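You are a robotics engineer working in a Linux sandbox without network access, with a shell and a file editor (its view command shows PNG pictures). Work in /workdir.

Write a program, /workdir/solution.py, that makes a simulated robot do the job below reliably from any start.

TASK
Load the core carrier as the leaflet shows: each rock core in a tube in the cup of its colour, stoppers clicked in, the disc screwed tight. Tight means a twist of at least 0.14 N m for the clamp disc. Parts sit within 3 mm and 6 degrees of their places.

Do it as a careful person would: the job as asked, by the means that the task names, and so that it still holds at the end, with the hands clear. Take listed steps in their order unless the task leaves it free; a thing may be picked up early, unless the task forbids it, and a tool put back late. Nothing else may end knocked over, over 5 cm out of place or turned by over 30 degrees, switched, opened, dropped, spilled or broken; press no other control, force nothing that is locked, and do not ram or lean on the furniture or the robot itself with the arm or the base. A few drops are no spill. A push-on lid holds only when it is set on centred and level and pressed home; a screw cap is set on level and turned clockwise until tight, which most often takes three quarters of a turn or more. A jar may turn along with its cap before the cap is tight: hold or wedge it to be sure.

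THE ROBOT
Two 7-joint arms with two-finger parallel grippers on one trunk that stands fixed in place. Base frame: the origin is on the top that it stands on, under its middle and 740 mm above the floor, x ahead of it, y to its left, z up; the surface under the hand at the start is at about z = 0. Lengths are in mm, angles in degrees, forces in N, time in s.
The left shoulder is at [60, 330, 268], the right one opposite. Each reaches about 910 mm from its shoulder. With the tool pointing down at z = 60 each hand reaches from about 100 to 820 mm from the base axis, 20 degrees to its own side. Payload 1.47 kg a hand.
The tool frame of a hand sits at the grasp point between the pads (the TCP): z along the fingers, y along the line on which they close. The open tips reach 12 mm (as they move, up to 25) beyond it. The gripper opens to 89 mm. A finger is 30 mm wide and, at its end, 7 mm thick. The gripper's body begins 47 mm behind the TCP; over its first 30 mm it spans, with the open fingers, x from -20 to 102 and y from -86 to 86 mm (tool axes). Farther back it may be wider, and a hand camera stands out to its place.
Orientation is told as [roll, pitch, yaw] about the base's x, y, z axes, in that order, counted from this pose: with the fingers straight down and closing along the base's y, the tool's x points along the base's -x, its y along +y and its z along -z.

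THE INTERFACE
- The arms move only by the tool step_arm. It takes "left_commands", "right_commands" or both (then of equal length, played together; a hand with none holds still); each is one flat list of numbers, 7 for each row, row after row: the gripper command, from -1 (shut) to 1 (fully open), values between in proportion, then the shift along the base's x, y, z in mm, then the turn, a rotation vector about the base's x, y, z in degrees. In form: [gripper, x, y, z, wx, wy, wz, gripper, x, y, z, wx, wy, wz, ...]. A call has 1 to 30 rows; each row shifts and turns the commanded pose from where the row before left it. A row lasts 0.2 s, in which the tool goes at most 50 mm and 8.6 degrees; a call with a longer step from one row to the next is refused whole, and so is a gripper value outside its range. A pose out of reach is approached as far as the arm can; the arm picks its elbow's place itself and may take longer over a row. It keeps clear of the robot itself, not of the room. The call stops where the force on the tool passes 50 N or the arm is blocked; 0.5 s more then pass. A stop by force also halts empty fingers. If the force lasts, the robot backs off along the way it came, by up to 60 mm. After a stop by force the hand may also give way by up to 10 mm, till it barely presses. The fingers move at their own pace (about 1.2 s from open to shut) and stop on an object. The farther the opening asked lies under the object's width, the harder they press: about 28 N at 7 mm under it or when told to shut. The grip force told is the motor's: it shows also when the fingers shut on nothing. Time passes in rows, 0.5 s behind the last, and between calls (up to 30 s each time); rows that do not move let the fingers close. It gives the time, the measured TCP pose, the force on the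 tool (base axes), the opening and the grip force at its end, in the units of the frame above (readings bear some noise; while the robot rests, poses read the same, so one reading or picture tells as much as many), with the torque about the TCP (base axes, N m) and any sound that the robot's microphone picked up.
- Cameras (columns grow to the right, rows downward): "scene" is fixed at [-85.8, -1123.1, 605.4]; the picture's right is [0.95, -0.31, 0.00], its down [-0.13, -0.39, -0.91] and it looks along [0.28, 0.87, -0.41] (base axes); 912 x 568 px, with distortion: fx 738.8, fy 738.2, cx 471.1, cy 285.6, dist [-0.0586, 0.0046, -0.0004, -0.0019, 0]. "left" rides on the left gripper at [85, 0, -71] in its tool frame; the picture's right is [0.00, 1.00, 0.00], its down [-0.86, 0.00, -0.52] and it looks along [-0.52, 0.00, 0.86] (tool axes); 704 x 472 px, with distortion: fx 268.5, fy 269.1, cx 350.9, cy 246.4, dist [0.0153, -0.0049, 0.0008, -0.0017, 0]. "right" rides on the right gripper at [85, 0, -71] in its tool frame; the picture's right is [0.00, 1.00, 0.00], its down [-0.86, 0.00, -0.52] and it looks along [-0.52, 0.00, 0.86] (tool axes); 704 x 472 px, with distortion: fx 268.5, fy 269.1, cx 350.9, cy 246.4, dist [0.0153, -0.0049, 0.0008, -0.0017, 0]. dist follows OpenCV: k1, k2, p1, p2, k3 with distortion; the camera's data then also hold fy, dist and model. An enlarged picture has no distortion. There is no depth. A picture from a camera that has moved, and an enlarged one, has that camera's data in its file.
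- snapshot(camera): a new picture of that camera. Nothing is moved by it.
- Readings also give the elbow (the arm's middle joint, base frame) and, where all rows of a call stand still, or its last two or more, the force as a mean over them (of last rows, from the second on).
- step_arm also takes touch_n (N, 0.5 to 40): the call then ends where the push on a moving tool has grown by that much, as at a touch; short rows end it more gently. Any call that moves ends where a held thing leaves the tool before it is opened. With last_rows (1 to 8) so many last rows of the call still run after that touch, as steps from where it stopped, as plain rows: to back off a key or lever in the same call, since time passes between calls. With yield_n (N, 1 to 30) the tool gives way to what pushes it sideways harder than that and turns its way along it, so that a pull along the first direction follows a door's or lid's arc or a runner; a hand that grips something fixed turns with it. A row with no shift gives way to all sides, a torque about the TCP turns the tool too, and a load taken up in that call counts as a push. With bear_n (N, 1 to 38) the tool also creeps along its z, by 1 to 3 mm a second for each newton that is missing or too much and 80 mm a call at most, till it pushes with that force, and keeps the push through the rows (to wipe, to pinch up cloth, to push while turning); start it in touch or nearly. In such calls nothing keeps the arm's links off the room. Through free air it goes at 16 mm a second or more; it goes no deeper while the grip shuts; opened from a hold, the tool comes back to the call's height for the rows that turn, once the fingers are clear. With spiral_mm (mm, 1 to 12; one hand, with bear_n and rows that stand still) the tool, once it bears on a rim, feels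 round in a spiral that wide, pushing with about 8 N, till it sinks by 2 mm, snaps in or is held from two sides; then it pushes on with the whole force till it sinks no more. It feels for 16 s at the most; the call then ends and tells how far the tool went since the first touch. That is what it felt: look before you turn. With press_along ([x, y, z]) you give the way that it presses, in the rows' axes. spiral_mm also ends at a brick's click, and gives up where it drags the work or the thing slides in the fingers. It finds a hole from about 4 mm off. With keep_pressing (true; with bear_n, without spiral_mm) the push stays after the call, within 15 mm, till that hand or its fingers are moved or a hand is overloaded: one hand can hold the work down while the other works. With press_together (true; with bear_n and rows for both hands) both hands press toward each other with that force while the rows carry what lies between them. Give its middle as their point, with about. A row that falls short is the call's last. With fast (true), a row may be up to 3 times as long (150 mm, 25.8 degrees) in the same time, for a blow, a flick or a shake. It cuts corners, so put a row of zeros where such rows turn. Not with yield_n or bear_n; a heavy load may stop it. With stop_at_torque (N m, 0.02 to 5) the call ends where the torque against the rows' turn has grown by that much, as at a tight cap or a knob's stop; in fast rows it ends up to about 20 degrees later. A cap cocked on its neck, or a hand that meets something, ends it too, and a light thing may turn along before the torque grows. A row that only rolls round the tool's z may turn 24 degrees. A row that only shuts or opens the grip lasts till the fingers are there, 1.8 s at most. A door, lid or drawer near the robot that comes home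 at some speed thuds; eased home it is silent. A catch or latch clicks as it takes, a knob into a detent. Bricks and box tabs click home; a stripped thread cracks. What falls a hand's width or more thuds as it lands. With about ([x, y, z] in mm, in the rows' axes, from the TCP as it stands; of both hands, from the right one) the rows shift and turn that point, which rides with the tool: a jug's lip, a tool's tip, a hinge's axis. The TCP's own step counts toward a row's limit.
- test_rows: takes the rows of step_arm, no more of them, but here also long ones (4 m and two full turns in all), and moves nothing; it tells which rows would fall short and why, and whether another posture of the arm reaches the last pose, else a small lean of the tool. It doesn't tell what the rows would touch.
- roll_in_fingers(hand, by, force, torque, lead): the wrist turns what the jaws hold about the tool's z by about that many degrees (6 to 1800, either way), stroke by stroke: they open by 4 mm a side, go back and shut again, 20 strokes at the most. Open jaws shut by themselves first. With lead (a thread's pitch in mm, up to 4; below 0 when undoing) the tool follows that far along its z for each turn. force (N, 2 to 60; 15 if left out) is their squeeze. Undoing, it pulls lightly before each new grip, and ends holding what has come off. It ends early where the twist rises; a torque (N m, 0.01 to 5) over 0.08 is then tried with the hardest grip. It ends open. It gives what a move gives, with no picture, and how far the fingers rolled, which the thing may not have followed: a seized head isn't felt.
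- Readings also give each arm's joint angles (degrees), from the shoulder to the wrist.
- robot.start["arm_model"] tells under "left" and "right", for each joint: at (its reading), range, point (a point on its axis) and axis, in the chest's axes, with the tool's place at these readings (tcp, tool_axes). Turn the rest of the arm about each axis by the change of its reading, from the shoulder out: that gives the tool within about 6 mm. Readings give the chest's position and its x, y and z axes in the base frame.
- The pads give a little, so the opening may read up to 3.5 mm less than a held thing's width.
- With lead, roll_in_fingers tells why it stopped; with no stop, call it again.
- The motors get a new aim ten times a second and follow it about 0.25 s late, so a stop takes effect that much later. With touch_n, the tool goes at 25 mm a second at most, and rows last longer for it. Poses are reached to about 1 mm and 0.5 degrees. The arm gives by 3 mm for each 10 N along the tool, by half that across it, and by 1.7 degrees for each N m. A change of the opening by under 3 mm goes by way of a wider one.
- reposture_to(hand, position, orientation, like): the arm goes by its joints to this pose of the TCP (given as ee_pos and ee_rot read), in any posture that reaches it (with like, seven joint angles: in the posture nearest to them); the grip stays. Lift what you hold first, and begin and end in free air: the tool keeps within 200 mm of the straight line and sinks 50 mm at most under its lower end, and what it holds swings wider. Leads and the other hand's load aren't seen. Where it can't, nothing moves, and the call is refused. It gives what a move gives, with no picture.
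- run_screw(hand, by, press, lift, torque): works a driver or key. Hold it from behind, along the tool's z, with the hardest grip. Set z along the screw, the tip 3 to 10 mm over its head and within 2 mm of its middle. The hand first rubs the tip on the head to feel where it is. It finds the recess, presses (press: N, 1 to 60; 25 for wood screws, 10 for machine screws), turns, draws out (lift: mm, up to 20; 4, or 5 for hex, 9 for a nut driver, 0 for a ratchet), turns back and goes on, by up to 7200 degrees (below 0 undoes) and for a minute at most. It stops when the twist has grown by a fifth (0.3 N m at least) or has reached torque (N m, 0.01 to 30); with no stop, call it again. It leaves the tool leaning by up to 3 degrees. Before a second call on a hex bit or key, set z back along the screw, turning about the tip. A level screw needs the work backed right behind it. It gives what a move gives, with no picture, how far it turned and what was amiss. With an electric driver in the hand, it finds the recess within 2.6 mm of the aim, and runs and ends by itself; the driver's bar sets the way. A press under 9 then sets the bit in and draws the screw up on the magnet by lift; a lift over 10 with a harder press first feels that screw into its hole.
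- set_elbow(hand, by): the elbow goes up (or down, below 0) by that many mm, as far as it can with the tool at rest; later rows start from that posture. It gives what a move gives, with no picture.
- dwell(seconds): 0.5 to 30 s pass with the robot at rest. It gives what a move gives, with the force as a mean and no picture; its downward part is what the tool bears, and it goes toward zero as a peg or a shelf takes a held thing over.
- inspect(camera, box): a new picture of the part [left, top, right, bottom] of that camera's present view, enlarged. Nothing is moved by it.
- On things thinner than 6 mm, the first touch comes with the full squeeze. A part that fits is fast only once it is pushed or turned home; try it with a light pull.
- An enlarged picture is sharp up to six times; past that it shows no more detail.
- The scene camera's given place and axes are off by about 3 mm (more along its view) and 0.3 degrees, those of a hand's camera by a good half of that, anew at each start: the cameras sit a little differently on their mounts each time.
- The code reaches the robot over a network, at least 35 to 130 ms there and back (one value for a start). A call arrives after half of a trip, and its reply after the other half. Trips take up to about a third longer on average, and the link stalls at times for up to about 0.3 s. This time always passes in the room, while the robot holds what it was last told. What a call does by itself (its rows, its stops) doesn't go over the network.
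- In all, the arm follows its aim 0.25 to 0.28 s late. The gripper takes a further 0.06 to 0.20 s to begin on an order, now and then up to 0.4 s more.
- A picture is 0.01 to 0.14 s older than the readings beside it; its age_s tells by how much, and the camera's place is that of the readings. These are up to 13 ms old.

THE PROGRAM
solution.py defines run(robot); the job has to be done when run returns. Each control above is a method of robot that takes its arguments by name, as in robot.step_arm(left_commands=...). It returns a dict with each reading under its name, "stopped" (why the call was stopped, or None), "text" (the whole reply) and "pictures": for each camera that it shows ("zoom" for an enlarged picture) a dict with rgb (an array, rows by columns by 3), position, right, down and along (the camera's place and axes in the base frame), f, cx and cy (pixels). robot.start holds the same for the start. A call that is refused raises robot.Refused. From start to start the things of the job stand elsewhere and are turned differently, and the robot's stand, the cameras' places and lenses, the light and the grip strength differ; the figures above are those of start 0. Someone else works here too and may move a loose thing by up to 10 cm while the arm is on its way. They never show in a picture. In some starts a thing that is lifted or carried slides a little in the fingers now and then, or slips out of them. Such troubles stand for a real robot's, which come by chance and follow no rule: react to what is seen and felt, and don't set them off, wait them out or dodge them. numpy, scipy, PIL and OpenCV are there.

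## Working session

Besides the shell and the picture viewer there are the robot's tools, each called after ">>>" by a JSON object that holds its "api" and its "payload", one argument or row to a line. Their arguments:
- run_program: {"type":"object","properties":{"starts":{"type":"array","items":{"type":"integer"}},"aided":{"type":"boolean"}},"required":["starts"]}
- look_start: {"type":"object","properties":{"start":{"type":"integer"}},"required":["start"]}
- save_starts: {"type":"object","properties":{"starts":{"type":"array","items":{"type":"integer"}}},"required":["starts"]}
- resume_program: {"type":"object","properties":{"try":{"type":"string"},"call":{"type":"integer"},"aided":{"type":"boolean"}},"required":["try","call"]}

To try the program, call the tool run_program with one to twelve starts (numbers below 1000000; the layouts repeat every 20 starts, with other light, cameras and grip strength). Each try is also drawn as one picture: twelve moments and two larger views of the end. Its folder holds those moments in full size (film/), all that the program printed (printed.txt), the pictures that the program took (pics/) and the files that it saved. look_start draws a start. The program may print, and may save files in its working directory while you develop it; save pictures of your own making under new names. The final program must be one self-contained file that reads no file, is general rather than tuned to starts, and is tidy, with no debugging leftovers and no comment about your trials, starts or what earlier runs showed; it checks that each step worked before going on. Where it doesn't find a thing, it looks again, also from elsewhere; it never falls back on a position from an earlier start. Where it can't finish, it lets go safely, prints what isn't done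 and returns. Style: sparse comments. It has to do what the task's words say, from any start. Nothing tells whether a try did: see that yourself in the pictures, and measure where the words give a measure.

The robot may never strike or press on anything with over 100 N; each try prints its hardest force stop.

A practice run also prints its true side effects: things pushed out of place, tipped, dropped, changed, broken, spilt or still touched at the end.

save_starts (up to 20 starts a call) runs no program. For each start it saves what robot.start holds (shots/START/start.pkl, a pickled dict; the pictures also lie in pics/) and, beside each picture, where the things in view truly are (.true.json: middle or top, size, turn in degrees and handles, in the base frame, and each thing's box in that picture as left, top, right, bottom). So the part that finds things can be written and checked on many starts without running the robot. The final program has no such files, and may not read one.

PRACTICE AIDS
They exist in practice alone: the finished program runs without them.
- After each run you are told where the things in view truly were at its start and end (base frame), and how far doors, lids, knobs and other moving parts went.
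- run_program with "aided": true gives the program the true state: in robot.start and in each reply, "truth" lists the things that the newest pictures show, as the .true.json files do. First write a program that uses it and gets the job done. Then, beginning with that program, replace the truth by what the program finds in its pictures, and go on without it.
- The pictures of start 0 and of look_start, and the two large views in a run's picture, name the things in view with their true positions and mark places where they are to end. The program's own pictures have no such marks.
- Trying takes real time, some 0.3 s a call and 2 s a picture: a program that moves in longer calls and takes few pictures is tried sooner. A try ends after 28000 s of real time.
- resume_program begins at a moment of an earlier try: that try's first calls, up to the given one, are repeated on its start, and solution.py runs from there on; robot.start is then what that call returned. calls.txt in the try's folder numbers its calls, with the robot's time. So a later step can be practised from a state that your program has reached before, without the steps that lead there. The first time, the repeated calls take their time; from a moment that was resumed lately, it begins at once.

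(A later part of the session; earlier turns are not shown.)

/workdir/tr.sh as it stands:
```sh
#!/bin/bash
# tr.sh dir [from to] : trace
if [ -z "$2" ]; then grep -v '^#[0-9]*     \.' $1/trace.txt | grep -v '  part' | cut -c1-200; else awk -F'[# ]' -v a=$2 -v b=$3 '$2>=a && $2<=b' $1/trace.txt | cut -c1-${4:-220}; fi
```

```bash
cd /workdir && cat src/f_find.py src/g_room.py
```

```text
# ---------------------------------------------------------------- finding things

class Plan:
    """Several views laid over level planes, on a grid of the table."""
    STEP = 2.5

    def __init__(self, views, low, high):
        self.views, self.layers = views, {}
        x, y = (np.arange(a, b, self.STEP) for a, b in zip(low, high))
        self.grid = np.dstack([*np.meshgrid(x, y, indexing="ij"), np.zeros((len(x), len(y)))])

    def layer(self, z):
        if z not in self.layers:
            self.layers[z] = np.stack([view.labels_at(self.grid + z * Z) for view in self.views])
        return self.layers[z]

    def spread(self, image, inner, outer):
        a = np.arange(-int(outer / self.STEP), int(outer / self.STEP) + 1) * self.STEP
        r = np.hypot(*np.meshgrid(a, a))
        kernel = ((r >= inner) & (r <= outer)).astype(np.float32)
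        return cv2.filter2D(image.astype(np.float32), -1, kernel / kernel.sum(), borderType=cv2.BORDER_CONSTANT)

    def share(self, label, z, inner, outer):
        """The share of a ring at height z that has this label, over all views that see it."""
        layer = self.layer(z)
        seen = self.spread((layer > 0).sum(0), inner, outer)
        return self.spread((layer == label).sum(0), inner, outer) / seen.clip(0.6)

    def bare(self):
        """Where the table top itself was seen."""
        return (self.layer(0) == LABELS.index("table")).sum(0) > 0.3 * (self.layer(0) > 0).sum(0)

    def peaks(self, image, least, apart):
        tops = (image == ndimage.maximum_filter(image, int(apart / self.STEP))) & (image > least)
        found = []
        for i, j in sorted(np.argwhere(tops), key=lambda ij: -image[tuple(ij)]):
            if all(gap(self.grid[i, j], p) > apart / 2 for p in found):
                found.append(self.grid[i, j])
        return found


def find_carrier(plan):
    rims = {colour: plan.share(label_of(colour), 26, 14.5, 19.5) for colour in CUPS}
    best = (0, None, None)
    for yaw in range(0, 360, 4):
        total = 1
        for colour, at in CUPS.items():
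            offset = np.round((turn(Z, yaw) @ at)[:2] / plan.STEP).astype(int)
            total = total * np.roll(rims[colour], -offset, (0, 1))
        at = np.unravel_index(total.argmax(), total.shape)
        best = max(best, (total[at] ** 0.25, plan.grid[at], wrap(yaw)), key=lambda b: b[0])
    return best[1:] if best[0] > 0.35 else None


def find_table(plan):
    """The outline of the table top."""
    patches, _ = ndimage.label(ndimage.binary_opening(plan.bare(), iterations=2))
    largest = patches == np.bincount(patches[patches > 0], minlength=2).argmax()
    return cv2.convexHull(plan.grid[largest][:, :2].astype(np.float32))


def find_leaflet(plan):
    """The middle of the leaflet's foot, a pale line 420 mm long behind bare table, and its yaw."""
    bare = plan.bare().astype(np.float32)
    pale = plan.share(LABELS.index("grey"), 0, 0, 3) * (1 - bare)
    half, best = int(210 / plan.STEP), (0, None, None)
    for yaw in np.arange(-20, 20.1, 1):
        kernel = np.zeros((2 * half + 1,) * 2, np.float32)
        dx, dy = (np.round(half * f(np.radians(yaw))).astype(int) for f in (np.sin, np.cos))
        cv2.line(kernel, (half - dy, half + dx), (half + dy, half - dx), 1.0)
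        step = np.roll(pale, -2, 0) * np.roll(bare, 2, 0)
        total = cv2.filter2D(step, -1, kernel / kernel.sum(), borderType=cv2.BORDER_CONSTANT)
        total[:np.searchsorted(plan.grid[:, 0, 0], 200)] = 0
        total *= plan.spread(pale, 0, 3).clip(0.99) * np.roll(plan.spread(pale, 0, 30), -16, 0).clip(0.3, 0.5) * 2
        at = np.unravel_index(total.argmax(), total.shape)
        best = max(best, (total[at], plan.grid[at], yaw), key=lambda b: b[0])
    return best[1:] if best[0] > 0.3 else None


def label_share(view, body, label, blockers=()):
    """How much of the body's middle shows this label in the view; None if it is not in sight."""
    shape = body.shape
    heights = {TUBE: (2, 3) if abs(body.axis[2]) > 0.9 else (8, 54), DISC: (3, 4), CORE: (4, 43), STOPPER: (10, 18)}[shape]
    r = 32 if shape is DISC else 0.55 * shape.radius
    local = np.array([r * heading(a) + z * Z for a in range(0, 360, 45) for z in np.linspace(*heights, 4)])
    points = local @ body.frame.T + body.origin
    labels = view.labels_at(points)
    for blocker in blockers:
        labels[blocker.hides(points, view.eye)] = 0
    if (labels > 0).mean() < 0.4:
        return None
    return float((labels == label).sum() / (labels > 0).sum())


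def seen_empty(view, body):
    return view.scale(body.middle) > 0.5 and (label_share(view, body, LABELS.index("table")) or 0) > 0.75


def confirm(views, body, reach, blockers):
    """The body where the nearest views agree on its outline, scored by outline and colour."""
    views = [view for view in views if view.labels_at(body.middle[None]).item()]
    views.sort(key=lambda view: np.linalg.norm(view.eye - body.middle))
    near = [b for b in blockers if gap(b.middle, body.middle) < 150]
    outlines = [o for o in (Outline(view, [body], near) for view in views[:5]) if o.seen > 0.6][:3]
    if not outlines:
        return body
    a = np.arange(-reach, reach + 0.1, 1.0)
    shifts = np.array([(i, j, 0) for i in a for j in a])
    scores = [o.match(o.points + shifts[:, None], 0.6).reshape(len(a), -1) for o in outlines]
    loose = np.sort([ndimage.maximum_filter(s, 3).ravel() for s in scores], axis=0)[-2:].mean(0)
    best = (loose + np.mean(scores, axis=0).ravel()).argmax()
    body = body.placed(shifts[best])
    shares = sorted(label_share(o.view, body, label_of(body.kind), near) or 0 for o in outlines)
    body.score = float(loose[best] * min(1, np.mean(shares[-2:]) / 0.6))
    body.detail = outlines[0].view.focal[0] / np.linalg.norm(outlines[0].view.eye - body.middle)
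    return body


def credible(body):
    return body.score > (0.38 if body.shape is TUBE else 0.5)


def find_parts(plan, allowed, blockers):
    """All parts that stand upright at allowed places."""
    bare, found = plan.bare(), []
    for kind, shape in SHAPES.items():
        label = label_of(kind)
        if shape is TUBE:
            colour = (plan.share(label, 4, 0, 11) + plan.share(label, 56, 10.5, 14.5)) / 2 + 0.1
        elif shape is DISC:
            colour = plan.share(label, 4, 26, 44)
        else:
            heights = (4, 18, 43) if shape is CORE else (12, 18)
            colour = np.mean([plan.share(label, z, 0, shape.radius) for z in heights], axis=0)
        colour *= plan.spread(bare, shape.radius + 5, shape.radius + 12) > 0.2
        for p in [p for p in plan.peaks(colour, 0.35, 25) if allowed(p)][:25]:
            found.append(confirm(plan.views, resting(kind, p), 7, blockers))
    return separate(filter(credible, found), lambda b: b.score)


def identify(views, kind, p, blockers):
    """A part near p, in that of its resting poses which the views show."""
    shape, best = SHAPES[kind], []
    for way, (elevation, _) in enumerate(RESTS[shape]):
        azimuths = [0] if abs(elevation) == 90 else range(0, 180 if shape is CORE else 360, 12)
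        body = max((confirm(views, resting(kind, p, way, a), 6, blockers) for a in azimuths), key=lambda b: b.score)
        turns = [0] if abs(elevation) == 90 else (-4, 0, 4)
        best.append(max((confirm(views, body.turned(turn(Z, a)), 3, blockers) for a in turns), key=lambda b: b.score))
    dev_print("identify", kind, p, [round(b.score, 2) for b in best])  # DEV
    return max(best, key=lambda b: b.score)


def find_fallen(plan, kind, allowed, blockers):
    """Parts of a kind in any resting pose, at the patches of its colour in the plan."""
    shape = SHAPES[kind]
    z = 4 if shape is DISC else shape.radius
    layer = plan.layer(z)
    hits = (layer == label_of(kind)).sum(0)
    patches, count = ndimage.label(ndimage.binary_opening(hits > 0.5 * (layer > 0).sum(0), iterations=1))
    spots = [plan.grid[patches == i] for i in range(1, count + 1)]
    spots = [spot.mean(0) for spot in spots if 1.2 < len(spot) * (plan.STEP / shape.radius) ** 2 < 22]
    found = [identify(plan.views, kind, p, blockers) for p in [p for p in spots if allowed(p)][:8]]
    return [body for body in found if body.score > 0.33]


def separate(bodies, merit):
    """Of bodies that overlap, the best."""
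    kept = []
    for body in sorted(bodies, key=merit, reverse=True):
        if all(gap(body.middle, b.middle) > 0.85 * (body.shape.radius + b.shape.radius) for b in kept):
            kept.append(body)
    return kept


# ---------------------------------------------------------------- the room

SEAT_HEIGHTS = {TUBE: 6, CORE: 10, STOPPER: 57, DISC: 76}


class Room:
    """What is known of the table and of all that is on it."""

    def __init__(self, arms):
        self.arms = arms
        self.centre, self.yaw = None, 0.0
        self.leaflet = self.table = None
        self.parts = []
        self.filled = dict.fromkeys(CUPS, 0)
        self.clamped = False

    def seat(self, kind, colour=None):
        """A part at its place in the carrier."""
        at = self.centre + (turn(Z, self.yaw) @ CUPS[colour] if colour else 0)
        return Body(SHAPES[kind], at_height(at, SEAT_HEIGHTS[SHAPES[kind]]), kind=kind)

    def contents(self):
        bodies = [self.seat(kind, colour) for colour, count in self.filled.items()
                  for kind in ("tube", colour, "stopper")[:count]]
        return bodies + [self.seat("disc")] * self.clamped

    def in_hand(self):
        return [arm.load.placed(arm.pos, arm.R) for arm in self.arms if arm.load]

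    def carrier(self):
        return carrier_bodies(self.centre, self.yaw) + self.contents()

    def from_plate(self, points):
        x, y, z = ((points - self.centre) @ turn(Z, self.yaw)).T
        return np.max([x - 60, -72 - x, np.abs(y) - 60, z - 7], axis=0)

    def from_leaflet(self, points):
        """Distance to the leaflet, which leans back from its foot, and to the wall behind it."""
        if self.leaflet is None:
            return np.full(len(points), np.inf)
        foot, yaw = self.leaflet
        u, v, z = ((points - foot) @ turn(Z, yaw)).T
        return np.minimum(np.max([np.abs(v) - 213, (0.51 * z - u) / 1.12 - 3, z - 268], axis=0), 180 - u)

    def free(self, p, margin=0):
        """Whether p is on the open table top, so far from all fixed things."""
        point = at_height(p, 0)[None]
        return (cv2.pointPolygonTest(self.table, (float(p[0]), float(p[1])), True) > 8 + margin
                and min(self.from_leaflet(point)[0], self.from_plate(point)[0] + 6) > 4 + margin
                and clear_of_posts(np.c_[point, 0], STAND) > 4 + margin)

    def posts(self, without=None):
        """All upright obstacles but those at the place of the given body."""
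        bodies = [b for b in self.parts + self.carrier() if without is None or gap(b.middle, without.middle) > 8]
        return np.array(STAND + [post for body in bodies for post in body.posts()])

    def clearance(self, spheres, posts):
        points, r = spheres[:, :3], spheres[:, 3]
        planes = np.minimum(self.from_plate(points), self.from_leaflet(points)) - r
        table = (points[:, 2] - r) * np.where(r < 6, 6, 1)  # fingertips may come nearer to it than the rest
        return min(clear_of_posts(spheres, posts), clear_of_spheres(spheres, MAST), planes.min(), table.min())

    def missing(self, kind):
        """How many parts of this kind are not accounted for."""
        total = 4 if kind in ("tube", "stopper") else 1
        return total - sum(body.kind == kind for body in self.parts + self.contents() + self.in_hand())

    def update(self, views, low=(-90, -660), high=(660, 660)):
        """Takes over the parts that the views show, and drops those whose place is seen empty."""
        blockers = self.carrier()
        found = find_parts(Plan(views, low, high), self.free, blockers)
        kept = [old for old in self.parts if not any(seen_empty(view, old) for view in views)]
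        self.parts = separate(found + kept, lambda b: b.score * b.detail * (1 if b.upright else 3))
        for kind in SHAPES:
            if self.missing(kind) > 0:
                plan = Plan([view.without(self.parts) for view in views], low, high)
                self.parts = separate(self.parts + find_fallen(plan, kind, self.free, blockers), lambda b: b.score)
```

```bash
cd /workdir && cat src/h_plan.py src/i_job.py
```

```text
# ---------------------------------------------------------------- planning

# Width between the pads, and the height up an upright part that the fingertips come down to.
GRIPS = {TUBE: (28, 36), CORE: (20, 32), STOPPER: (29, 9), DISC: (32, 7)}


def held(part, slant):
    """The part in the tool frame, when taken with the tool at this angle to its axis."""
    width, low = GRIPS[part.shape]
    tip = tip_reach(width)
    sin, cos = np.sin(np.radians(slant)), np.cos(np.radians(slant))
    axis = np.array([sin, 0, -cos])
    if part.upright:
        low += (15 - 14 * abs(sin)) * abs(sin) * (part.shape is DISC)
        return Body(part.shape, np.array([-14 * sin, 0, tip]) - low * axis, axis, part.kind)
    # The pads take a fallen part near their lower corner, which stays just clear of the table.
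    along = {TUBE: 34, CORE: 26, STOPPER: 13 + 2 * part.axis[2]}[part.shape]
    space = (part.origin + along * part.axis)[2] - 2.2
    lean = np.radians(slant - np.sign(slant) * np.degrees(np.arccos(part.axis[2].clip(-1, 1))))
    sin, cos = abs(np.sin(lean)), np.cos(lean)
    out = np.clip(15 - (space - 5.5 * cos) / (sin + 1e-6), 0, 10)
    deep = min(12, (space - (15 - out) * sin) / cos)
    return Body(part.shape, np.array([-np.sign(lean) * out, 0, tip - deep]) - along * axis, axis, part.kind)


def slants(part):
    """Angles between tool and axis at which to take a part, each with its cost."""
    if part.upright:
        return [(a, abs(a) / 3) for a in (0, 15, -15, 30, -30, 42, -42)]
    tipped = np.degrees(np.arccos(part.axis[2].clip(-1, 1)))
    if tipped > 135:
        return [(s * a, abs(a - 128) / 4) for s in (1, -1) for a in (125, 132, 140)]
    return [(s * a, 30 if a == 90 else abs(a - tipped / 2) / 4) for s in (1, -1)
            for a in (15, 25, 35, 40, 45, 50, 55, 90) if -1 < tipped - a < 56]


def pose_for(load, body, yaw):
    """The tool pose with this yaw that lays the load over the body."""
    def frame(axis, side):
        side = unit(side - side @ axis * axis)
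        return np.column_stack([np.cross(side, axis), side, axis])

    R = frame(body.axis, heading(yaw + 90)) @ frame(load.axis, Y).T
    return body.origin - R @ load.origin, R


def raised(pose, z):
    return at_height(pose[0], z), pose[1]


@dataclass
class Stop:
    """A pose that a hand comes down to, with its fingers' opening and the part that they work on."""
    pose: tuple
    opening: float
    body: Body = None
    merit: float = 0.0
    colour: str = None


class Planner:
    def __init__(self, rig, room):
        self.rig, self.room = rig, room

    def stops(self, arm, load, body, opening):
        """The ways to have the load at the body's place with room for the hand, best first."""
        posts, hand, stops = self.room.posts(body), hand_spheres(opening), []
        other = column(self.rig.other(arm).shoulder)
        for yaw in body.yaws(self.room.yaw):
            p, R = pose = pose_for(load, body, yaw)
            twist, wrist = abs(arm.twist(p, R)), gap(p - 300 * R[:, 2], arm.shoulder)
            if R[2, 2] > -0.55 or twist > 168 or not 195 < wrist < 720:
                continue
            spheres = moved(hand, p, R)
            room = min(self.room.clearance(spheres, posts), clear_of_spheres(spheres[:17] + [0, 0, 100, 0], other))
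            if room > 1.5:
                merit = min(room, 9) - max(0, twist - 110) / 15 - max(0, 270 - wrist) / 8 - max(0, wrist - 500) / 40
                stops.append(Stop(pose, opening, body, merit - twist / 200))
        return sorted(stops, key=lambda stop: -stop.merit)

    def walk(self, arm, q, poses, spheres, posts, margin):
        """The joint angles after these poses, or None if the arm would not pass freely."""
        other = self.rig.other(arm)
        others = np.vstack([other.link_spheres(other.joints), moved(hand_spheres(89), other.pos, other.R)[:17]])
        for p, R in poses:
            q = arm.solve(q, p, R, 5)
            if q is None:
                return None
            hand, links = moved(spheres, p, R), arm.link_spheres(q)
            if (self.room.clearance(hand, posts) < margin or self.room.clearance(links[1:], posts) < min(margin, 8)
                    or clear_of_spheres(np.vstack([hand, links]), others) < min(margin, 8)):
                return None
        return q

    def sweeps_free(self, arm, q0, q1):
        """Whether the arm passes well clear of all things when its joints go straight from q0 to q1."""
        posts, hand = self.room.posts(), hand_spheres(89)
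        return all(self.room.clearance(np.vstack([moved(hand, *arm.forward(q)[:2]), arm.link_spheres(q)[1:]]), posts) > 25
                   for q in np.linspace(q0, q1, 12))

    def routes(self, arm, q, start, stop, load=None):
        """Yields ways up from start, across and down to the stop, each with its last joint angles."""
        posts, hand = self.room.posts(), hand_spheres(stop.opening)
        laden = hand if load is None else np.vstack([hand, load.spheres()])

        def outward(pose):
            p, R = pose
            return at_height(arm.shoulder + max(340, gap(p, arm.shoulder)) * heading(arm.azimuth(p)), p[2]), R

        def lifted(pose, height):
            below = moved(laden, *pose)
            return pose[0] + max(0, height - (below[:, 2] - below[:, 3]).min()) * Z, pose[1]

        for height, detour, curved in ((72, 0, 0), (88, 0, 0), (112, 0, 0), (112, 0, 1), (112, 1, 1), (200, 0, 1),
                                       (200, 1, 1)):
            first, last = lifted(start, height), lifted(stop.pose, height)
            corners = [first, outward(first), outward(last), last] if detour else [first, last]
            up, down = line(start, first), line(last, stop.pose, 20)
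            across = [pose for a, b in zip(corners, corners[1:]) for pose in swing(arm, a, b, curved)]
            end = q
            for leg in ((up, hand, posts, -np.inf), (across, laden, posts, 8),
                        (down, hand, self.room.posts(stop.body), 1)):
                if end is not None:
                    end = self.walk(arm, end, *leg)
            if end is not None:
                yield [up, across, down], end

    def route(self, arm, stops, tries=12):
        """The first of these stops that the hand can get to, and the poses that lead over it."""
        ways = ((stop, legs) for stop in stops if arm.upright_posture(*stop.pose) is not None
                for legs, _ in self.routes(arm, arm.joints, (arm.pos, arm.R), stop, arm.load))
        return next(((stop, up + across) for stop, (up, across, down) in islice(ways, tries)
                     if arm.in_reach([up, across, down])), None)

    def round_trip(self, arm, stop, load, onward):
        """The poses that lead over a stop, provided that the hand gets on from there with the load."""
        if arm.upright_posture(*stop.pose) is None:
            return None
        for legs, q in islice(self.routes(arm, arm.joints, (arm.pos, arm.R), stop), 3):
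            if arm.in_reach(legs):
                ways = (way for goal in onward for way, _ in islice(self.routes(arm, q, stop.pose, goal, load), 3))
                return legs[0] + legs[1] if any(arm.in_reach(legs + way) for way in islice(ways, 4)) else None
        return None


# ---------------------------------------------------------------- the job

# The left hand's x, y, z, yaw and lean for looking the table over; the right hand mirrors them.
SURVEY = ((400, 350, 290, 25, 0), (370, 310, 260, 20, 35), (400, 110, 290, 0, 0), (330, 100, 260, 0, 35))


def euler(R):
    return [float(v) for v in Rotation.from_matrix(R @ DOWN).as_euler("xyz", degrees=True)]


def lowest(pose, opening):
    spheres = moved(hand_spheres(opening), *pose)
    return (spheres[:, 2] - spheres[:, 3]).min()


def landing(load, p, azimuth=0):
    """The load on the table, upright if its grip allows, raised as far as the hand needs."""
    body = resting(load.kind, p, int(load.axis[2] > -0.55), azimuth)
    pose = max((pose_for(load, body, yaw) for yaw in body.yaws(0)[:2]), key=lambda pose: -pose[1][2, 2])
    spheres = moved(hand_spheres(GRIPS[load.shape][0]), *pose)
    drop = max(0, (np.where(spheres[:, 3] < 6, 0.6, 4) + spheres[:, 3] - spheres[:, 2]).max())
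    return body.placed(drop * Z), drop


class Job:
    def __init__(self, robot):
        self.rig = Rig(robot)
        self.room = Room(self.rig.arms)
        self.planner = Planner(self.rig, self.room)
        self.active = None

    # ------------------------------------------------------------ moving

    def parking(self, arm):
        return at_height(arm.shoulder + 330 * heading(45 * arm.sign), 300), tool(65 * arm.sign)

    def unfold(self):
        """Brings both arms from wherever they start to their sides, elbows up."""
        for arm in sorted(self.rig.arms, key=lambda arm: -arm.sign * arm.pos[1]):
            arm.go(at_height(arm.pos, 360))
            arm.go(at_height(arm.shoulder + 330 * heading(arm.azimuth(arm.pos)), 360))
            self.straighten(arm, *raised(self.parking(arm), 360))
            arm.go(*self.parking(arm))

    def straighten(self, arm, p, R):
        self.rig.call("reposture_to", hand=arm.side, position=p.tolist(), orientation=euler(R),
                      like=arm.upright_posture(p, R).tolist())

    def travel(self, arm, stops):
        """Moves over the best of these stops that can be reached, and returns it."""
        self.use(arm)
        found = self.planner.route(arm, stops)
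        if found is None:
            raise Trouble(f"the {arm.side} hand finds no way")
        arm.follow(found[1])
        return found[0]

    def park(self, arm):
        self.travel(arm, [Stop(self.parking(arm), arm.opening)])
        self.straighten(arm, *self.parking(arm))
        self.active = None

    def use(self, arm):
        """Makes room for this arm, and brings its elbow back on top if that has wandered."""
        if self.active not in (None, arm):
            self.park(self.active)
        self.active = arm
        if abs(arm.joints[2]) < 45 or arm.load:
            return
        p, R = raised((arm.pos, arm.R), max(arm.pos[2], 230))
        upright = arm.upright_posture(p, R)
        q = self.planner.walk(arm, arm.joints, line((arm.pos, R), (p, R)), hand_spheres(89), self.room.posts(), -99)
        if upright is not None and q is not None and self.planner.sweeps_free(arm, q, upright):
            arm.go(p, R)
            self.straighten(arm, p, R)

    # ------------------------------------------------------------ looking

    def look_over(self, poses=SURVEY):
        views = []
        for arm in sorted(self.rig.arms, key=lambda arm: arm is not self.active):
            if self.room.centre is not None:
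                self.travel(arm, [Stop(raised((arm.pos, arm.R), max(arm.pos[2], 160)), arm.opening)])
            arm.set_opening(89)
            for x, y, z, yaw, lean in poses:
                pose = np.array([x, arm.sign * y, z], float), tool(arm.sign * yaw, lean)
                try:
                    if self.room.centre is None:
                        arm.follow(swing(arm, (arm.pos, arm.R), pose, True))
                    else:
                        self.travel(arm, [Stop(pose, 89)])
                except Trouble as trouble:
                    print(trouble)
                    continue
                views.append((arm, arm.look()))
            if self.room.centre is None:
                arm.follow(swing(arm, (arm.pos, arm.R), self.parking(arm), True))
        return views

    def survey(self):
        room = self.room
        views = self.look_over()
        plan = Plan([view for _, view in views], (-90, -660), (660, 660))
        carrier = find_carrier(plan)
        if carrier is None:
            raise Trouble("the carrier is not to be seen")
        room.centre, room.yaw = carrier
        room.table, room.leaflet = find_table(plan), find_leaflet(plan)
        room.update(plan.views)
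        self.calibrate()
        for arm, view in views:
            view.remount(arm.mount)
        room.parts = []
        room.update(plan.views)
        dev_parts(self)  # DEV

    def viewpoints(self, arm, at, height, twist):
        """Stops that show a point, with the wrist's twist near the given one."""
        stops = []
        for back in (0, 40, 80, -30):
            for turned in range(-45, 46, 15):
                R = tool(arm.azimuth(at) + 180 + twist + turned)
                p = at_height(at, height) + back * R[:, 0]
                if abs(arm.twist(p, R)) < 165 and gap(p, arm.shoulder) > 245:
                    stops.append(Stop((p, R), 89, merit=-abs(back) - abs(turned)))
        return sorted(stops, key=lambda stop: -stop.merit)

    def calibrate(self):
        """Finds the carrier's exact place and each camera's offset from views of it from all round."""
        room, rows, seen, yaws = self.room, [], [], []
        for i, arm in enumerate(self.rig.arms):
            for twist in (120, 0, -120):
                try:
                    arm.go(*self.travel(arm, self.viewpoints(arm, room.centre, 145, twist * arm.sign)).pose)
                except Trouble as trouble:
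                    print(trouble)
                    continue
                view = arm.look(room.centre + 15 * Z, 160)
                centre, yaw, match = fit_carrier(view, room.centre, room.yaw)
                dev_print("carrier", arm.side, centre, yaw, match)  # DEV
                if match > 0.35:
                    ray = unit(centre - view.eye)
                    weight = (np.eye(3) - 0.7 * np.outer(ray, ray)) / 0.15
                    row = np.zeros((3, 8))
                    row[:2, :2], row[:, 2 + 3 * i:5 + 3 * i] = np.eye(2), -view.hand_R
                    rows.append(weight @ row)
                    seen.append(weight @ centre)
                    yaws.append(yaw)
        if len(rows) < 2:
            raise Trouble("the carrier could not be seen from near")
        x = np.linalg.lstsq(np.vstack([*rows, np.eye(8)[2:] / 2.5]), np.r_[np.concatenate(seen), np.zeros(6)])[0]
        room.centre, room.yaw = at_height(x, 0), float(np.mean(yaws))
        self.rig.arms[0].mount, self.rig.arms[1].mount = x[2:5], x[5:]
        dev_print("calibrated", x, room.yaw, (np.vstack(rows) @ x - np.concatenate(seen)) * 0.15)  # DEV

    def glance(self, arm):
        """Updates the parts round the hand from one picture."""
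        view = arm.look()
        self.room.update([view], arm.pos[:2] - 190, arm.pos[:2] + 190)
        return view

    # ------------------------------------------------------------ picking up

    def goal(self, load, colour):
        """Where the load is let go; a core drops the rest of its way."""
        seat = self.room.seat(load.kind, colour)
        if load.shape is CORE:
            seat = seat.placed((65 - lowest(pose_for(load, seat, 0), 20)) * Z)
        return seat

    def deliveries(self, arm, load, colours):
        """Stops that bring the load to a place of its own in the carrier, best first."""
        if load.axis[2] > (-0.98 if load.shape is DISC else -0.82):
            return []
        stops = []
        for colour in [load.kind] if load.shape is CORE else colours:
            for stop in self.planner.stops(arm, load, self.goal(load, colour), GRIPS[load.shape][0] + 10):
                stop.colour = colour
                stops.append(stop)
        return sorted(stops, key=lambda stop: -stop.merit)

    def choose(self, parts, colours):
        """The arm, the grip and the stop for taking one of these parts, and the way there."""
        options, delivered = [], {}
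        for arm, part in product(self.rig.arms, parts):
            for slant, cost in slants(part):
                load, key = held(part, slant), (arm, part.kind, slant)
                stops = self.planner.stops(arm, load, part, GRIPS[part.shape][0] + 15)[:4]
                if stops and key not in delivered:
                    delivered[key] = self.deliveries(arm, load, colours)
                for stop in stops:
                    merit = stop.merit - cost + 2 * (arm is self.active)
                    if delivered[key]:
                        options.append((merit + delivered[key][0].merit, arm, load, stop, delivered[key][:6]))
                    options.append((merit - 12 - 3 * landing(load, Z)[1], arm, load, stop, None))
        options.sort(key=lambda option: -option[0])
        for merit, arm, load, stop, onward in options[:80]:
            self.use(arm)
            path = self.planner.round_trip(arm, stop, load, onward or islice(self.placings(arm, load, stop.body), 6))
            dev_print("option", arm.side, load.kind, stop.body.origin, round(merit, 1), load.axis, yaw_of(stop.pose[1]), bool(onward), bool(path))  # DEV
            if path:
                return arm, load, stop, path
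        raise Trouble(f"no hand gets at a {parts[0].kind}")

    def fetch(self, parts, colours):
        """Takes one of these parts; returns the arm that holds it."""
        arm, load, stop, path = self.choose(parts, colours)
        (p, R), width = stop.pose, GRIPS[load.shape][0]
        arm.follow(path)
        arm.set_opening(stop.opening)
        hover = p + (74 - lowest(stop.pose, stop.opening)) * Z, R
        arm.go(*hover)
        view = self.glance(arm)
        part = next((b for b in self.room.parts if b.kind == load.kind and gap(b.middle, stop.body.middle) < 8
                     and b.axis @ stop.body.axis > 0.9), None)
        if part is None:
            raise Trouble(f"the {load.kind} is not where it was")
        part = locate(view, part, 4)
        dev_part("hover", self, arm, part)  # DEV
        p, R = pose_for(load, part, yaw_of(R))
        if self.room.clearance(moved(hand_spheres(stop.opening), p, R), self.room.posts(part)) < 0.5:
            raise Trouble(f"something is too near the {load.kind}")
        arm.settle(at_height(p, arm.pos[2]), R, 1.5)
        if arm.feel(p, R, 5):
            raise Trouble(f"the fingers met something at the {load.kind}")
        arm.settle(p, R, 1.0)
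        part = locate(arm.look(part.middle, 130 if load.shape is DISC else 85), part, 3)
        dev_part("down", self, arm, part)  # DEV
        if part.score < 0.3:
            arm.go(*hover)
            self.glance(arm)
            raise Trouble(f"the {load.kind} is not between the fingers")
        p, R = pose_for(load, part, yaw_of(R))
        arm.settle(p, R, 0.9)
        arm.set_opening(0)
        if abs(arm.opening - width + 0.8) > 3:
            arm.set_opening(stop.opening)
            raise Trouble(f"the fingers did not close on the {load.kind}")
        self.room.parts = [b for b in self.room.parts if gap(b.middle, part.middle) > 8]
        arm.load = part.placed(-arm.pos @ arm.R, arm.R.T)
        arm.load.origin[1] = 0
        arm.load.axis = unit(arm.load.axis * [1, 0, 1])
        dev_held("closed", arm)  # DEV
        return arm

    def check_load(self, arm):
        """Makes sure that the part is still in the fingers, and sees how it sits there."""
        load = arm.load
        view = arm.look(arm.pos + arm.R @ load.middle, 130 if load.shape is DISC else 90)
        near, far = locate_held(view, load), locate_held(view, load, True)
        dev_print("held", load.kind, "was", float(Outline(view, [load.placed(arm.pos, arm.R)]).search(0, 0.33)[1]), "near", near.origin - load.origin, near.axis - load.axis, near.score, "far", far.origin - load.origin, far.axis - load.axis, far.score)  # DEV

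    # ------------------------------------------------------------ putting down

    def let_go(self, arm):
        arm.set_opening(GRIPS[arm.load.shape][0] + 10)
        arm.load = None

    def landings(self, load, p):
        """The load at p: upright, or else lying so that it can be stood up next."""
        if landing(load, p)[0].upright:
            return [landing(load, p)[0]]
        bodies = [landing(load, p, azimuth)[0] for azimuth in range(0, 360, 30)]
        return [b for b in bodies if any(stop.merit > 3 for arm in self.rig.arms
                                         for stop in self.planner.stops(arm, held(b, -42), b, 45))]

    def placings(self, arm, load, near):
        """Stops that put the load on free table, where the hand that best reaches the carrier can take it."""
        room = self.room
        best = min(self.rig.arms, key=lambda a: abs(gap(a.shoulder, room.centre) - 430))
        spots = [np.array([x, y, 0.0]) for x in range(160, 520, 25) for y in range(-475, 476, 25)]
        spots = [p for p in spots if room.free(p, load.shape.radius + 25)
                 and all(270 < gap(p, a.shoulder) < 620 for a in (arm, best))]

        def cost(p):
            space = min([gap(p, b.middle) - b.shape.radius for b in room.parts] + [200]) - load.shape.radius
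            return gap(p, near.middle) + 20 * max(0, 50 - space)

        for p in sorted(spots, key=cost)[:40:2]:
            for body in self.landings(load, p):
                yield from self.planner.stops(arm, load, body, GRIPS[load.shape][0] + 10)[:2]

    def set_down(self, arm):
        room, load = self.room, arm.load
        stop = self.travel(arm, self.placings(arm, load, load.placed(arm.pos, arm.R)))
        arm.go(stop.pose[0] + 66 * Z, stop.pose[1])
        self.check_load(arm)
        self.glance(arm)
        if any(gap(b.middle, stop.body.middle) < b.shape.radius + load.shape.radius + 20 for b in room.parts):
            raise Trouble("the spot on the table is taken")
        p, R = pose_for(arm.load, stop.body, yaw_of(arm.R))
        arm.feel(p + 5 * Z, R, 3) or arm.feel(p - 1.5 * Z, R, 2, 1)
        self.let_go(arm)
        room.parts.append(stop.body)
        stop.body.score, stop.body.detail = 0.4, 0.1

    def sunk(self, arm, body):
        """How far the load's foot is below that of the body."""
        return body.origin[2] - (arm.pos + arm.R @ arm.load.origin)[2]

    def deliver(self, arm, stop):
        """Puts the load into its place."""
        shape, seat = arm.load.shape, stop.body
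        mouth = {TUBE: 26, CORE: 64, STOPPER: 64, DISC: 95}[shape]
        over = (mouth - seat.origin[2]) * Z
        arm.go(stop.pose[0] + over + 14 * Z, stop.pose[1])
        self.check_load(arm)
        p, R = pose_for(arm.load, seat, yaw_of(stop.pose[1]))
        arm.settle(p + over + 4 * Z, R, 0.45)
        self.rig.heard.clear()
        if shape is STOPPER:
            arm.feel(p - 3 * Z, R, 14, 1.2)
            dev_print("stopper", self.sunk(arm, seat), self.rig.heard, arm.force)  # DEV
            if not self.rig.heard:
                arm.bear(14, spiral_mm=3)
                dev_print("stopper", self.sunk(arm, seat), self.rig.heard, arm.force)  # DEV
        else:
            depth = -5.5 if shape is DISC else -0.5 if shape is TUBE else 0
            arm.feel(p - depth * Z - (shape is DISC) * Z - (shape is TUBE) * 1.5 * Z, R, 8, 2)
            dev_print("inserted", self.sunk(arm, seat), arm.force)  # DEV
            if self.sunk(arm, seat) < depth - 2:
                arm.feel(p - depth * Z - (shape is DISC) * Z - (shape is TUBE) * 1.5 * Z, R, 12, 1)
                dev_print("again", self.sunk(arm, seat), arm.force)  # DEV
            if self.sunk(arm, seat) < depth - 8:
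                arm.bear(8, spiral_mm=4)
                dev_print("spiral", self.sunk(arm, seat), arm.force, self.rig.state["text"][-200:])  # DEV
            if self.sunk(arm, seat) < depth - 3:
                raise Trouble(f"the {arm.load.kind} does not go in")
        if shape is DISC:
            self.screw(arm)
            self.room.clamped = True
        else:
            self.room.filled[stop.colour] += 1
        kind = arm.load.kind
        self.let_go(arm)
        arm.go(arm.pos + (102 - lowest((arm.pos, arm.R), arm.opening) + 10 * (shape is DISC)) * Z)
        view = arm.look(at_height(seat.origin, 45 + 35 * (shape is DISC)), 140)
        dev_seated(self, view, kind, stop.colour)  # DEV

    def screw(self, arm):
        for _ in range(4):
            reply = self.rig.call("roll_in_fingers", hand=arm.side, by=720, force=20, torque=0.22, lead=1.5)
            if "torque asked" in (reply["stopped"] or ""):
                return
        raise Trouble("the disc does not come tight")

    # ------------------------------------------------------------ the steps

    def next_step(self):
        """The kinds of part that the leaflet asks for next, and the cups that they go to."""
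        stage = min(self.room.filled.values())
        colours = [colour for colour, count in self.room.filled.items() if count == stage]
        return (["tube"], colours, ["stopper"], ["disc"])[stage], colours if stage < 3 else [None]

    def advance(self):
        kinds, colours = self.next_step()
        arm = self.active
        if arm is None or arm.load is None:
            if any(self.room.missing(kind) > 0 for kind in SHAPES):
                self.room.update([view for _, view in self.look_over()])
                dev_parts(self)  # DEV
            parts = [body for body in self.room.parts if body.kind in kinds]
            if not parts:
                raise Trouble(f"no {kinds[0]} is to be seen")
            arm = self.fetch(parts, colours)
        found = self.planner.route(arm, self.deliveries(arm, arm.load, colours))
        if found is None:
            self.set_down(arm)
        else:
            arm.follow(found[1])
            self.deliver(arm, found[0])

    def work(self):
        self.unfold()
        self.survey()
        troubles = 0
        while not self.room.clamped and troubles < 12:
            try:
                self.advance()
            except Trouble as trouble:
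                print("TROUBLE", trouble)
                troubles += 1
        self.park(self.active)


def run(robot):
    job = Job(robot)
    try:
        job.work()
    except Trouble as trouble:
        print("Not finished:", trouble)
    dev_end(job)  # DEV
```

```bash
cd /workdir && cat src/z_dev.py vt.py
```

```text
# DEV
import json as _json, time as _time
np.set_printoptions(precision=2, suppress=True, linewidth=200)
_KIND={'core tube':'tube','tube stopper':'stopper','clamp disc':'disc','red rock core':'red','green rock core':'green','black rock core':'black','white rock core':'white'}
_LOG={'views':[], 'truth':[], 'n':0}
_T=open('trace.txt','w')
def _fmt(a): return ' '.join('%.2f'%x if isinstance(x,(float,np.floating)) else str(x) for x in a)
def dev_print(*a): _T.write('#%d '%_LOG['n']+_fmt(a)+'\n'); _T.flush()
_print=print
def print(*a): _print('#%d'%_LOG['n'],*a); dev_print(*a)
def dev_call(rig,name,k,r):
    _LOG['n']+=1
    if r.get('truth'): _LOG['truth']=r['truth']
    side=k.get('hand') or k.get('camera') or ('left' if 'left_commands' in k else 'right')
    extra=[l for l in r['text'].split('\n') if not l.startswith(('left','right','chest','time_s','stopped'))]
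    if name=='test_rows':
        if 'fall short' in r['text']: dev_print('  test',side,r['text'][r['text'].find('('):][:90])
    elif name not in('snapshot','inspect'):
        opts={a:b for a,b in k.items() if 'commands' not in a and a not in('like','position','orientation')}
        g=lambda n:np.array(r[side+'_'+n])
        dev_print('    .',name[:6],side[0],len(k.get(side+'_commands',[]))//7,opts or '',r['time_s'],g('ee_pos'),g('ee_rot'),'F',g('ft_force'),g('opening'),g('joint angles').round().astype(int),r['stopped'] or '',extra or '')
def dev_view(arm,v):
    _LOG['views'].append(dict(n=_LOG['n'],side=arm.side,p=list(arm.pos),R=arm.R.tolist(),opening=arm.opening,mount=list(arm.mount),table=None if arm.table_tint is None else [float(x) for x in arm.table_tint],truth=_LOG['truth'],
        load=None if arm.load is None else [arm.load.kind,list(arm.load.origin),list(arm.load.axis)]))
    _json.dump(_LOG['views'],open('views.json','w'))
def _true(p):
    T=[t for t in _LOG['truth'] if t['name'] in _KIND]
    return min(T,key=lambda t:np.linalg.norm(t['centre']-p)) if T else None
def dev_parts(job):
    r=job.room; dev_print('room',r.centre,r.yaw,r.leaflet)
    for b in r.parts:
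        if not b.upright: print('FALLEN',b.kind,b.middle,b.axis,round(b.score,2))
    for b in r.parts: dev_print('  part',b.kind,b.origin,b.axis if not b.upright else '',b.score,b.detail)
    kinds=sorted(b.kind for b in r.parts)
    if len(kinds)+sum(r.filled.values())!=13: print('PARTS',{k:r.missing(k) for k in SHAPES if r.missing(k)})
def dev_part(tag,job,arm,b):
    t=_true(b.middle); dev_print(tag,b.kind,b.origin,b.score,*((_KIND[t['name']],'err',(b.middle-t['centre'])@arm.R) if t else ()))
def dev_held(tag,arm):
    arm.look(arm.pos+arm.R@arm.load.middle,130 if arm.load.shape is DISC else 90)
def dev_seated(job,view,kind,colour):
    seat=job.room.seat(kind,colour); t=_true(seat.middle)
    dev_print('seated',kind,colour,*((t['name'],t['centre']-seat.middle,t.get('tilt')) if t else ()))
def dev_end(job):
    print('END',job.room.filled,job.room.clamped,job.rig.state['time_s'],'cpu',round(_time.process_time()))
import json,glob,sys,time,os
exec(compile(''.join(open(f).read() for f in sorted(glob.glob('/workdir/src/[a-y]_*.py'))),'all','exec'))
np.set_printoptions(precision=2,suppress=True,linewidth=160)
KIND={'core tube':'tube','tube stopper':'stopper','clamp disc':'disc','red rock core':'red','green rock core':'green','black rock core':'black','white rock core':'white'}
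def dev_print(*a): pass
def loadpic(f):
    c=json.load(open(f[:-4]+'.json')); c['rgb']=cv2.imread(f)[...,::-1]; return c
def metas(d):
    J=json.load(open(d+'/views.json')); fs=sorted([f for f in glob.glob(d+'/pics/*.png') if not os.path.basename(f).startswith('000')],key=lambda f:int(os.path.basename(f).split('_')[0]))
    for e,f in zip(J,fs): e['file']=f; e['zoom']='zoom' in f
    return J
def mkview(e,mount=None):
    v=View(loadpic(e['file']),np.array(e['p']),np.array(e['R']),e['opening'],np.array(e['mount'] if mount is None else mount),None if e['table'] is None else np.array(e['table'])); v.meta=e; return v
def view_at(d,n): return mkview(min(metas(d),key=lambda e:abs(e['n']-n)))
PAL=np.array([[40,0,40],[200,140,90],[220,220,220],[0,0,0],[0,180,0],[0,0,220],[0,140,255],[0,230,230],[255,0,255]],np.uint8)
def bgr(v): return np.ascontiguousarray(v.rgb[...,::-1].astype(np.uint8))
def draw(view,bodies,im=None,col=(255,0,255),z=1,blockers=()):
    if im is None: im=cv2.resize(bgr(view),None,fx=z,fy=z,interpolation=cv2.INTER_CUBIC)
    for u,v in (view.project(Outline(view,bodies,blockers).points)+.5)*z-.5: cv2.circle(im,(int(round(u)),int(round(v))),0,col,1 if z==1 else 2)
    return im
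def sheet(ims,n,name='/workdir/pics/z.png',w=None):
    if w: ims=[cv2.resize(i,(w,int(w*i.shape[0]/i.shape[1])),interpolation=cv2.INTER_AREA) for i in ims]
    h=max(i.shape[0] for i in ims);w=max(i.shape[1] for i in ims); o=np.zeros((h*-(-len(ims)//n),w*n,3),np.uint8)
    for k,i in enumerate(ims): o[k//n*h:k//n*h+i.shape[0],k%n*w:k%n*w+i.shape[1]]=i
    cv2.imwrite(name,o)
```

```bash
cd /workdir && ls runs/012_start61 && ./tr.sh runs/012_start61 | sed -n 1,400p | grep -v option | tail -75
```

```text
calls.txt
film
film.png
pics
printed.txt
solution.py
trace.txt
views.json
#80 hover tube [245.7   -2.36   0.  ] 0.61 tube err [ 0.41 -0.58  0.  ]
#84 down tube [245.8   -2.36   0.  ] 0.76 tube err [ 0.45 -0.49  0.  ]
#92 held tube was 0.29 near [-1.48  0.    1.37] [-0.01  0.    0.  ] 0.43 far [-1.48  0.    1.37] [-0.01  0.    0.  ] 0.43
#99 inserted 0.20 [1.8 1.6 1.7]
#103 seated tube black core tube [-0.44 -0.81  0.  ] 0
#110 hover tube [441.54 -78.79   0.  ] 0.68 tube err [ 0.57  0.09 -0.  ]
#114 down tube [441.41 -78.92   0.  ] 0.82 tube err [ 0.39  0.13 -0.  ]
#122 held tube was 0.58 near [-0.02  0.   -0.06] [0. 0. 0.] 0.58 far [-0.02  0.   -0.06] [0. 0. 0.] 0.58
#124 inserted -0.00 [-0.2  0.2  2.2]
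#128 seated tube green core tube [0.39 0.19 0.  ] 0
#135 hover tube [163.63 -69.4    0.  ] 0.67 tube err [ 0.49 -0.51 -0.  ]
#140 down tube [163.73 -69.54   0.  ] 0.84 tube err [ 0.38 -0.38 -0.  ]
#148 held tube was 0.31 near [-0.9   0.    0.98] [0.01 0.   0.  ] 0.53 far [-0.93  0.    1.02] [0.01 0.   0.  ] 0.53
#155 inserted -0.50 [0.3 0.1 3.6]
#159 seated tube white core tube [ 0.47 -0.72  0.  ] 0
#166 hover tube [412.55 -13.06   0.  ] 0.65 tube err [ 0.79 -0.68  0.  ]
#171 down tube [412.92 -12.85   0.  ] 0.84 tube err [ 1.09 -0.37  0.  ]
#179 held tube was 0.54 near [-0.89  0.    0.72] [0. 0. 0.] 0.65 far [-0.86 -0.    0.66] [0.01 0.   0.  ] 0.65
#184 inserted -18.00 [ 0.1 -0.8  0.6]
#185 again -0.80 [-2.5 -6.   9.3]
#189 seated tube red core tube [0.48 0.1  0.  ] 0
#196 hover black [ 358.55 -169.4     0.  ] 0.79 black err [ 0.77 -0.24  0.  ]
#201 down black [ 358.42 -169.49    0.  ] 0.86 black err [ 0.62 -0.24  0.  ]
#209 held black was 0.52 near [-0.15  0.    0.43] [-0.  0.  0.] 0.63 far [-0.15  0.    0.43] [-0.  0.  0.] 0.63
#212 inserted 0.40 [-0.4  0.9  0.1]
#216 seated black black black rock core [-0.44 -0.81  0.  ] 0
#223 hover white [401.68  30.37   0.  ] 0.64 white err [ 1.45 -0.49  0.  ]
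#227 down white [401.5   29.76   0.  ] 0.77 white err [ 0.9  -0.18 -0.  ]
#236 held white was 0.42 near [-1.56  0.    3.62] [-0.07  0.    0.  ] 0.49 far [-0.44  0.    0.7 ] [0. 0. 0.] 0.67
#238 inserted -0.58 [ 1.1  0.3 -0.5]
#242 seated white white white rock core [0.47 0.28 0.  ] 0
#252 hover red [ 245.62 -183.06    0.  ] 0.83 red err [ 0.22 -0.58 -0.  ]
#257 down red [ 245.36 -182.93    0.  ] 0.86 red err [ 0.03 -0.37  0.  ]
#266 held red was 0.65 near [-0.89  0.    1.49] [-0.02  0.    0.  ] 0.71 far [-0.91  0.    1.49] [-0.02  0.    0.  ] 0.71
#269 inserted -0.64 [-0.6  0.2 -0.4]
#273 seated red red red rock core [-0.52 -0.9   0.  ] 0
#282 hover green [ 51.57 -89.63   0.  ] 0.69 green err [ 0.14 -0.66 -0.  ]
#286 down green [ 51.44 -89.67   0.  ] 0.81 green err [ 0.07 -0.54  0.  ]
#295 held green was 0.67 near [-0.57  0.    1.39] [-0.02  0.    0.  ] 0.72 far [-0.55 -0.    1.34] [-0.02  0.    0.  ] 0.72
#302 inserted 0.22 [ 0.3  0.1 -0.6]
#306 seated green green green rock core [-0.61  0.19  0.  ] 0
#313 hover stopper [282.2  126.24   0.  ] 0.76 stopper err [-0.03 -0.31  0.5 ]
#318 down stopper [281.79 126.17   0.  ] 0.80 stopper err [-0.27  0.03  0.5 ]
#326 held stopper was 0.55 near [ 0.84  0.   -0.4 ] [-0.03  0.    0.  ] 0.64 far [ 0.82 -0.   -0.37] [-0.03  0.    0.  ] 0.64
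#332 stopper 0.30 ['heard: snap'] [-1.8  0.2  6.3]
#336 seated stopper red tube stopper [0.48 0.1  0.5 ] 0
#343 hover stopper [151.68  -0.22   0.  ] 0.80 stopper err [ 0.53 -0.48  0.5 ]
#347 down stopper [151.41  -0.17   0.  ] 0.76 stopper err [ 0.35 -0.27  0.5 ]
#355 held stopper was 0.50 near [0.38 0.   0.22] [-0.02  0.    0.  ] 0.75 far [ 0.38 -0.    0.22] [-0.02  0.    0.  ] 0.75
#362 stopper 0.10 ['heard: snap'] [-1.7  2.2  8.1]
#366 seated stopper white tube stopper [ 0.47 -0.72  0.5 ] 0
#376 hover stopper [ 89.   103.26   0.  ] 0.79 stopper err [1.26 0.   0.5 ]
#381 down stopper [ 88.98 103.13   0.  ] 0.76 stopper err [ 1.13 -0.02  0.5 ]
#386 TROUBLE the stopper slipped out of the fingers
#431 room [325.02 -49.69   0.  ] 0.10 (array([510. , -17.5,   0. ]), np.float64(1.0))
#438 hover stopper [264.86  39.44   0.  ] 0.53 stopper err [-2.44  0.14  5.5 ]
#441 down stopper [264.44  40.99   0.  ] 0.17 stopper err [-3.99  0.55  5.5 ]
#444 TROUBLE the stopper is not between the fingers
#453 hover stopper [264.67  39.89   0.  ] 0.54 stopper err [-2.89  0.33  5.5 ]
#458 down stopper [264.17  44.09   0.  ] 0.31 stopper err [-7.09  0.82  5.5 ]
#467 held stopper was 0.20 near [ 6.75  0.   -5.41] [0.02 0.   0.  ] 0.39 far [-1.04 -0.   -6.39] [0.59 0.   0.19] 0.37
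#474 stopper -2.30 [] [-1.6  1.2  6.7]
#475 stopper -1.80 [] [-0.4  2.2  9.1]
#479 seated stopper green tube stopper [-2.61 -1.81  7.5 ] 95
#489 hover stopper [ 457.99 -167.43    0.  ] 0.77 stopper err [ 0.4  -0.41  0.5 ]
#493 down stopper [ 458.29 -167.16    0.  ] 0.74 stopper err [ 0.8  -0.39  0.5 ]
#502 held stopper was 0.55 near [ 0.34  0.   -0.34] [-0.02  0.    0.  ] 0.58 far [ 0.33 -0.   -0.34] [-0.02  0.    0.  ] 0.58
#504 stopper -0.00 ['heard: snap'] [-0.4 -1.5 10.4]
#508 seated stopper black tube stopper [-0.44 -0.81  0.5 ] 0
#517 hover disc [ 510.73 -318.34    0.  ] 0.91 disc err [-0.27 -0.66 -0.  ]
#521 down disc [ 510.94 -318.54    0.  ] 0.85 disc err [-0.05 -0.47  0.  ]
#529 held disc was 0.42 near [0.4  0.   0.38] [-0.  0.  0.] 0.59 far [0.39 0.   0.38] [-0.  0.  0.] 0.59
#531 inserted -7.40 [ 1.9 -2.1  3.7]
#537 seated disc None clamp disc [-0.02 -0.31  0.  ] 0
#540 END {'black': 3, 'white': 3, 'green': 3, 'red': 3} True 718.30 cpu 34
```

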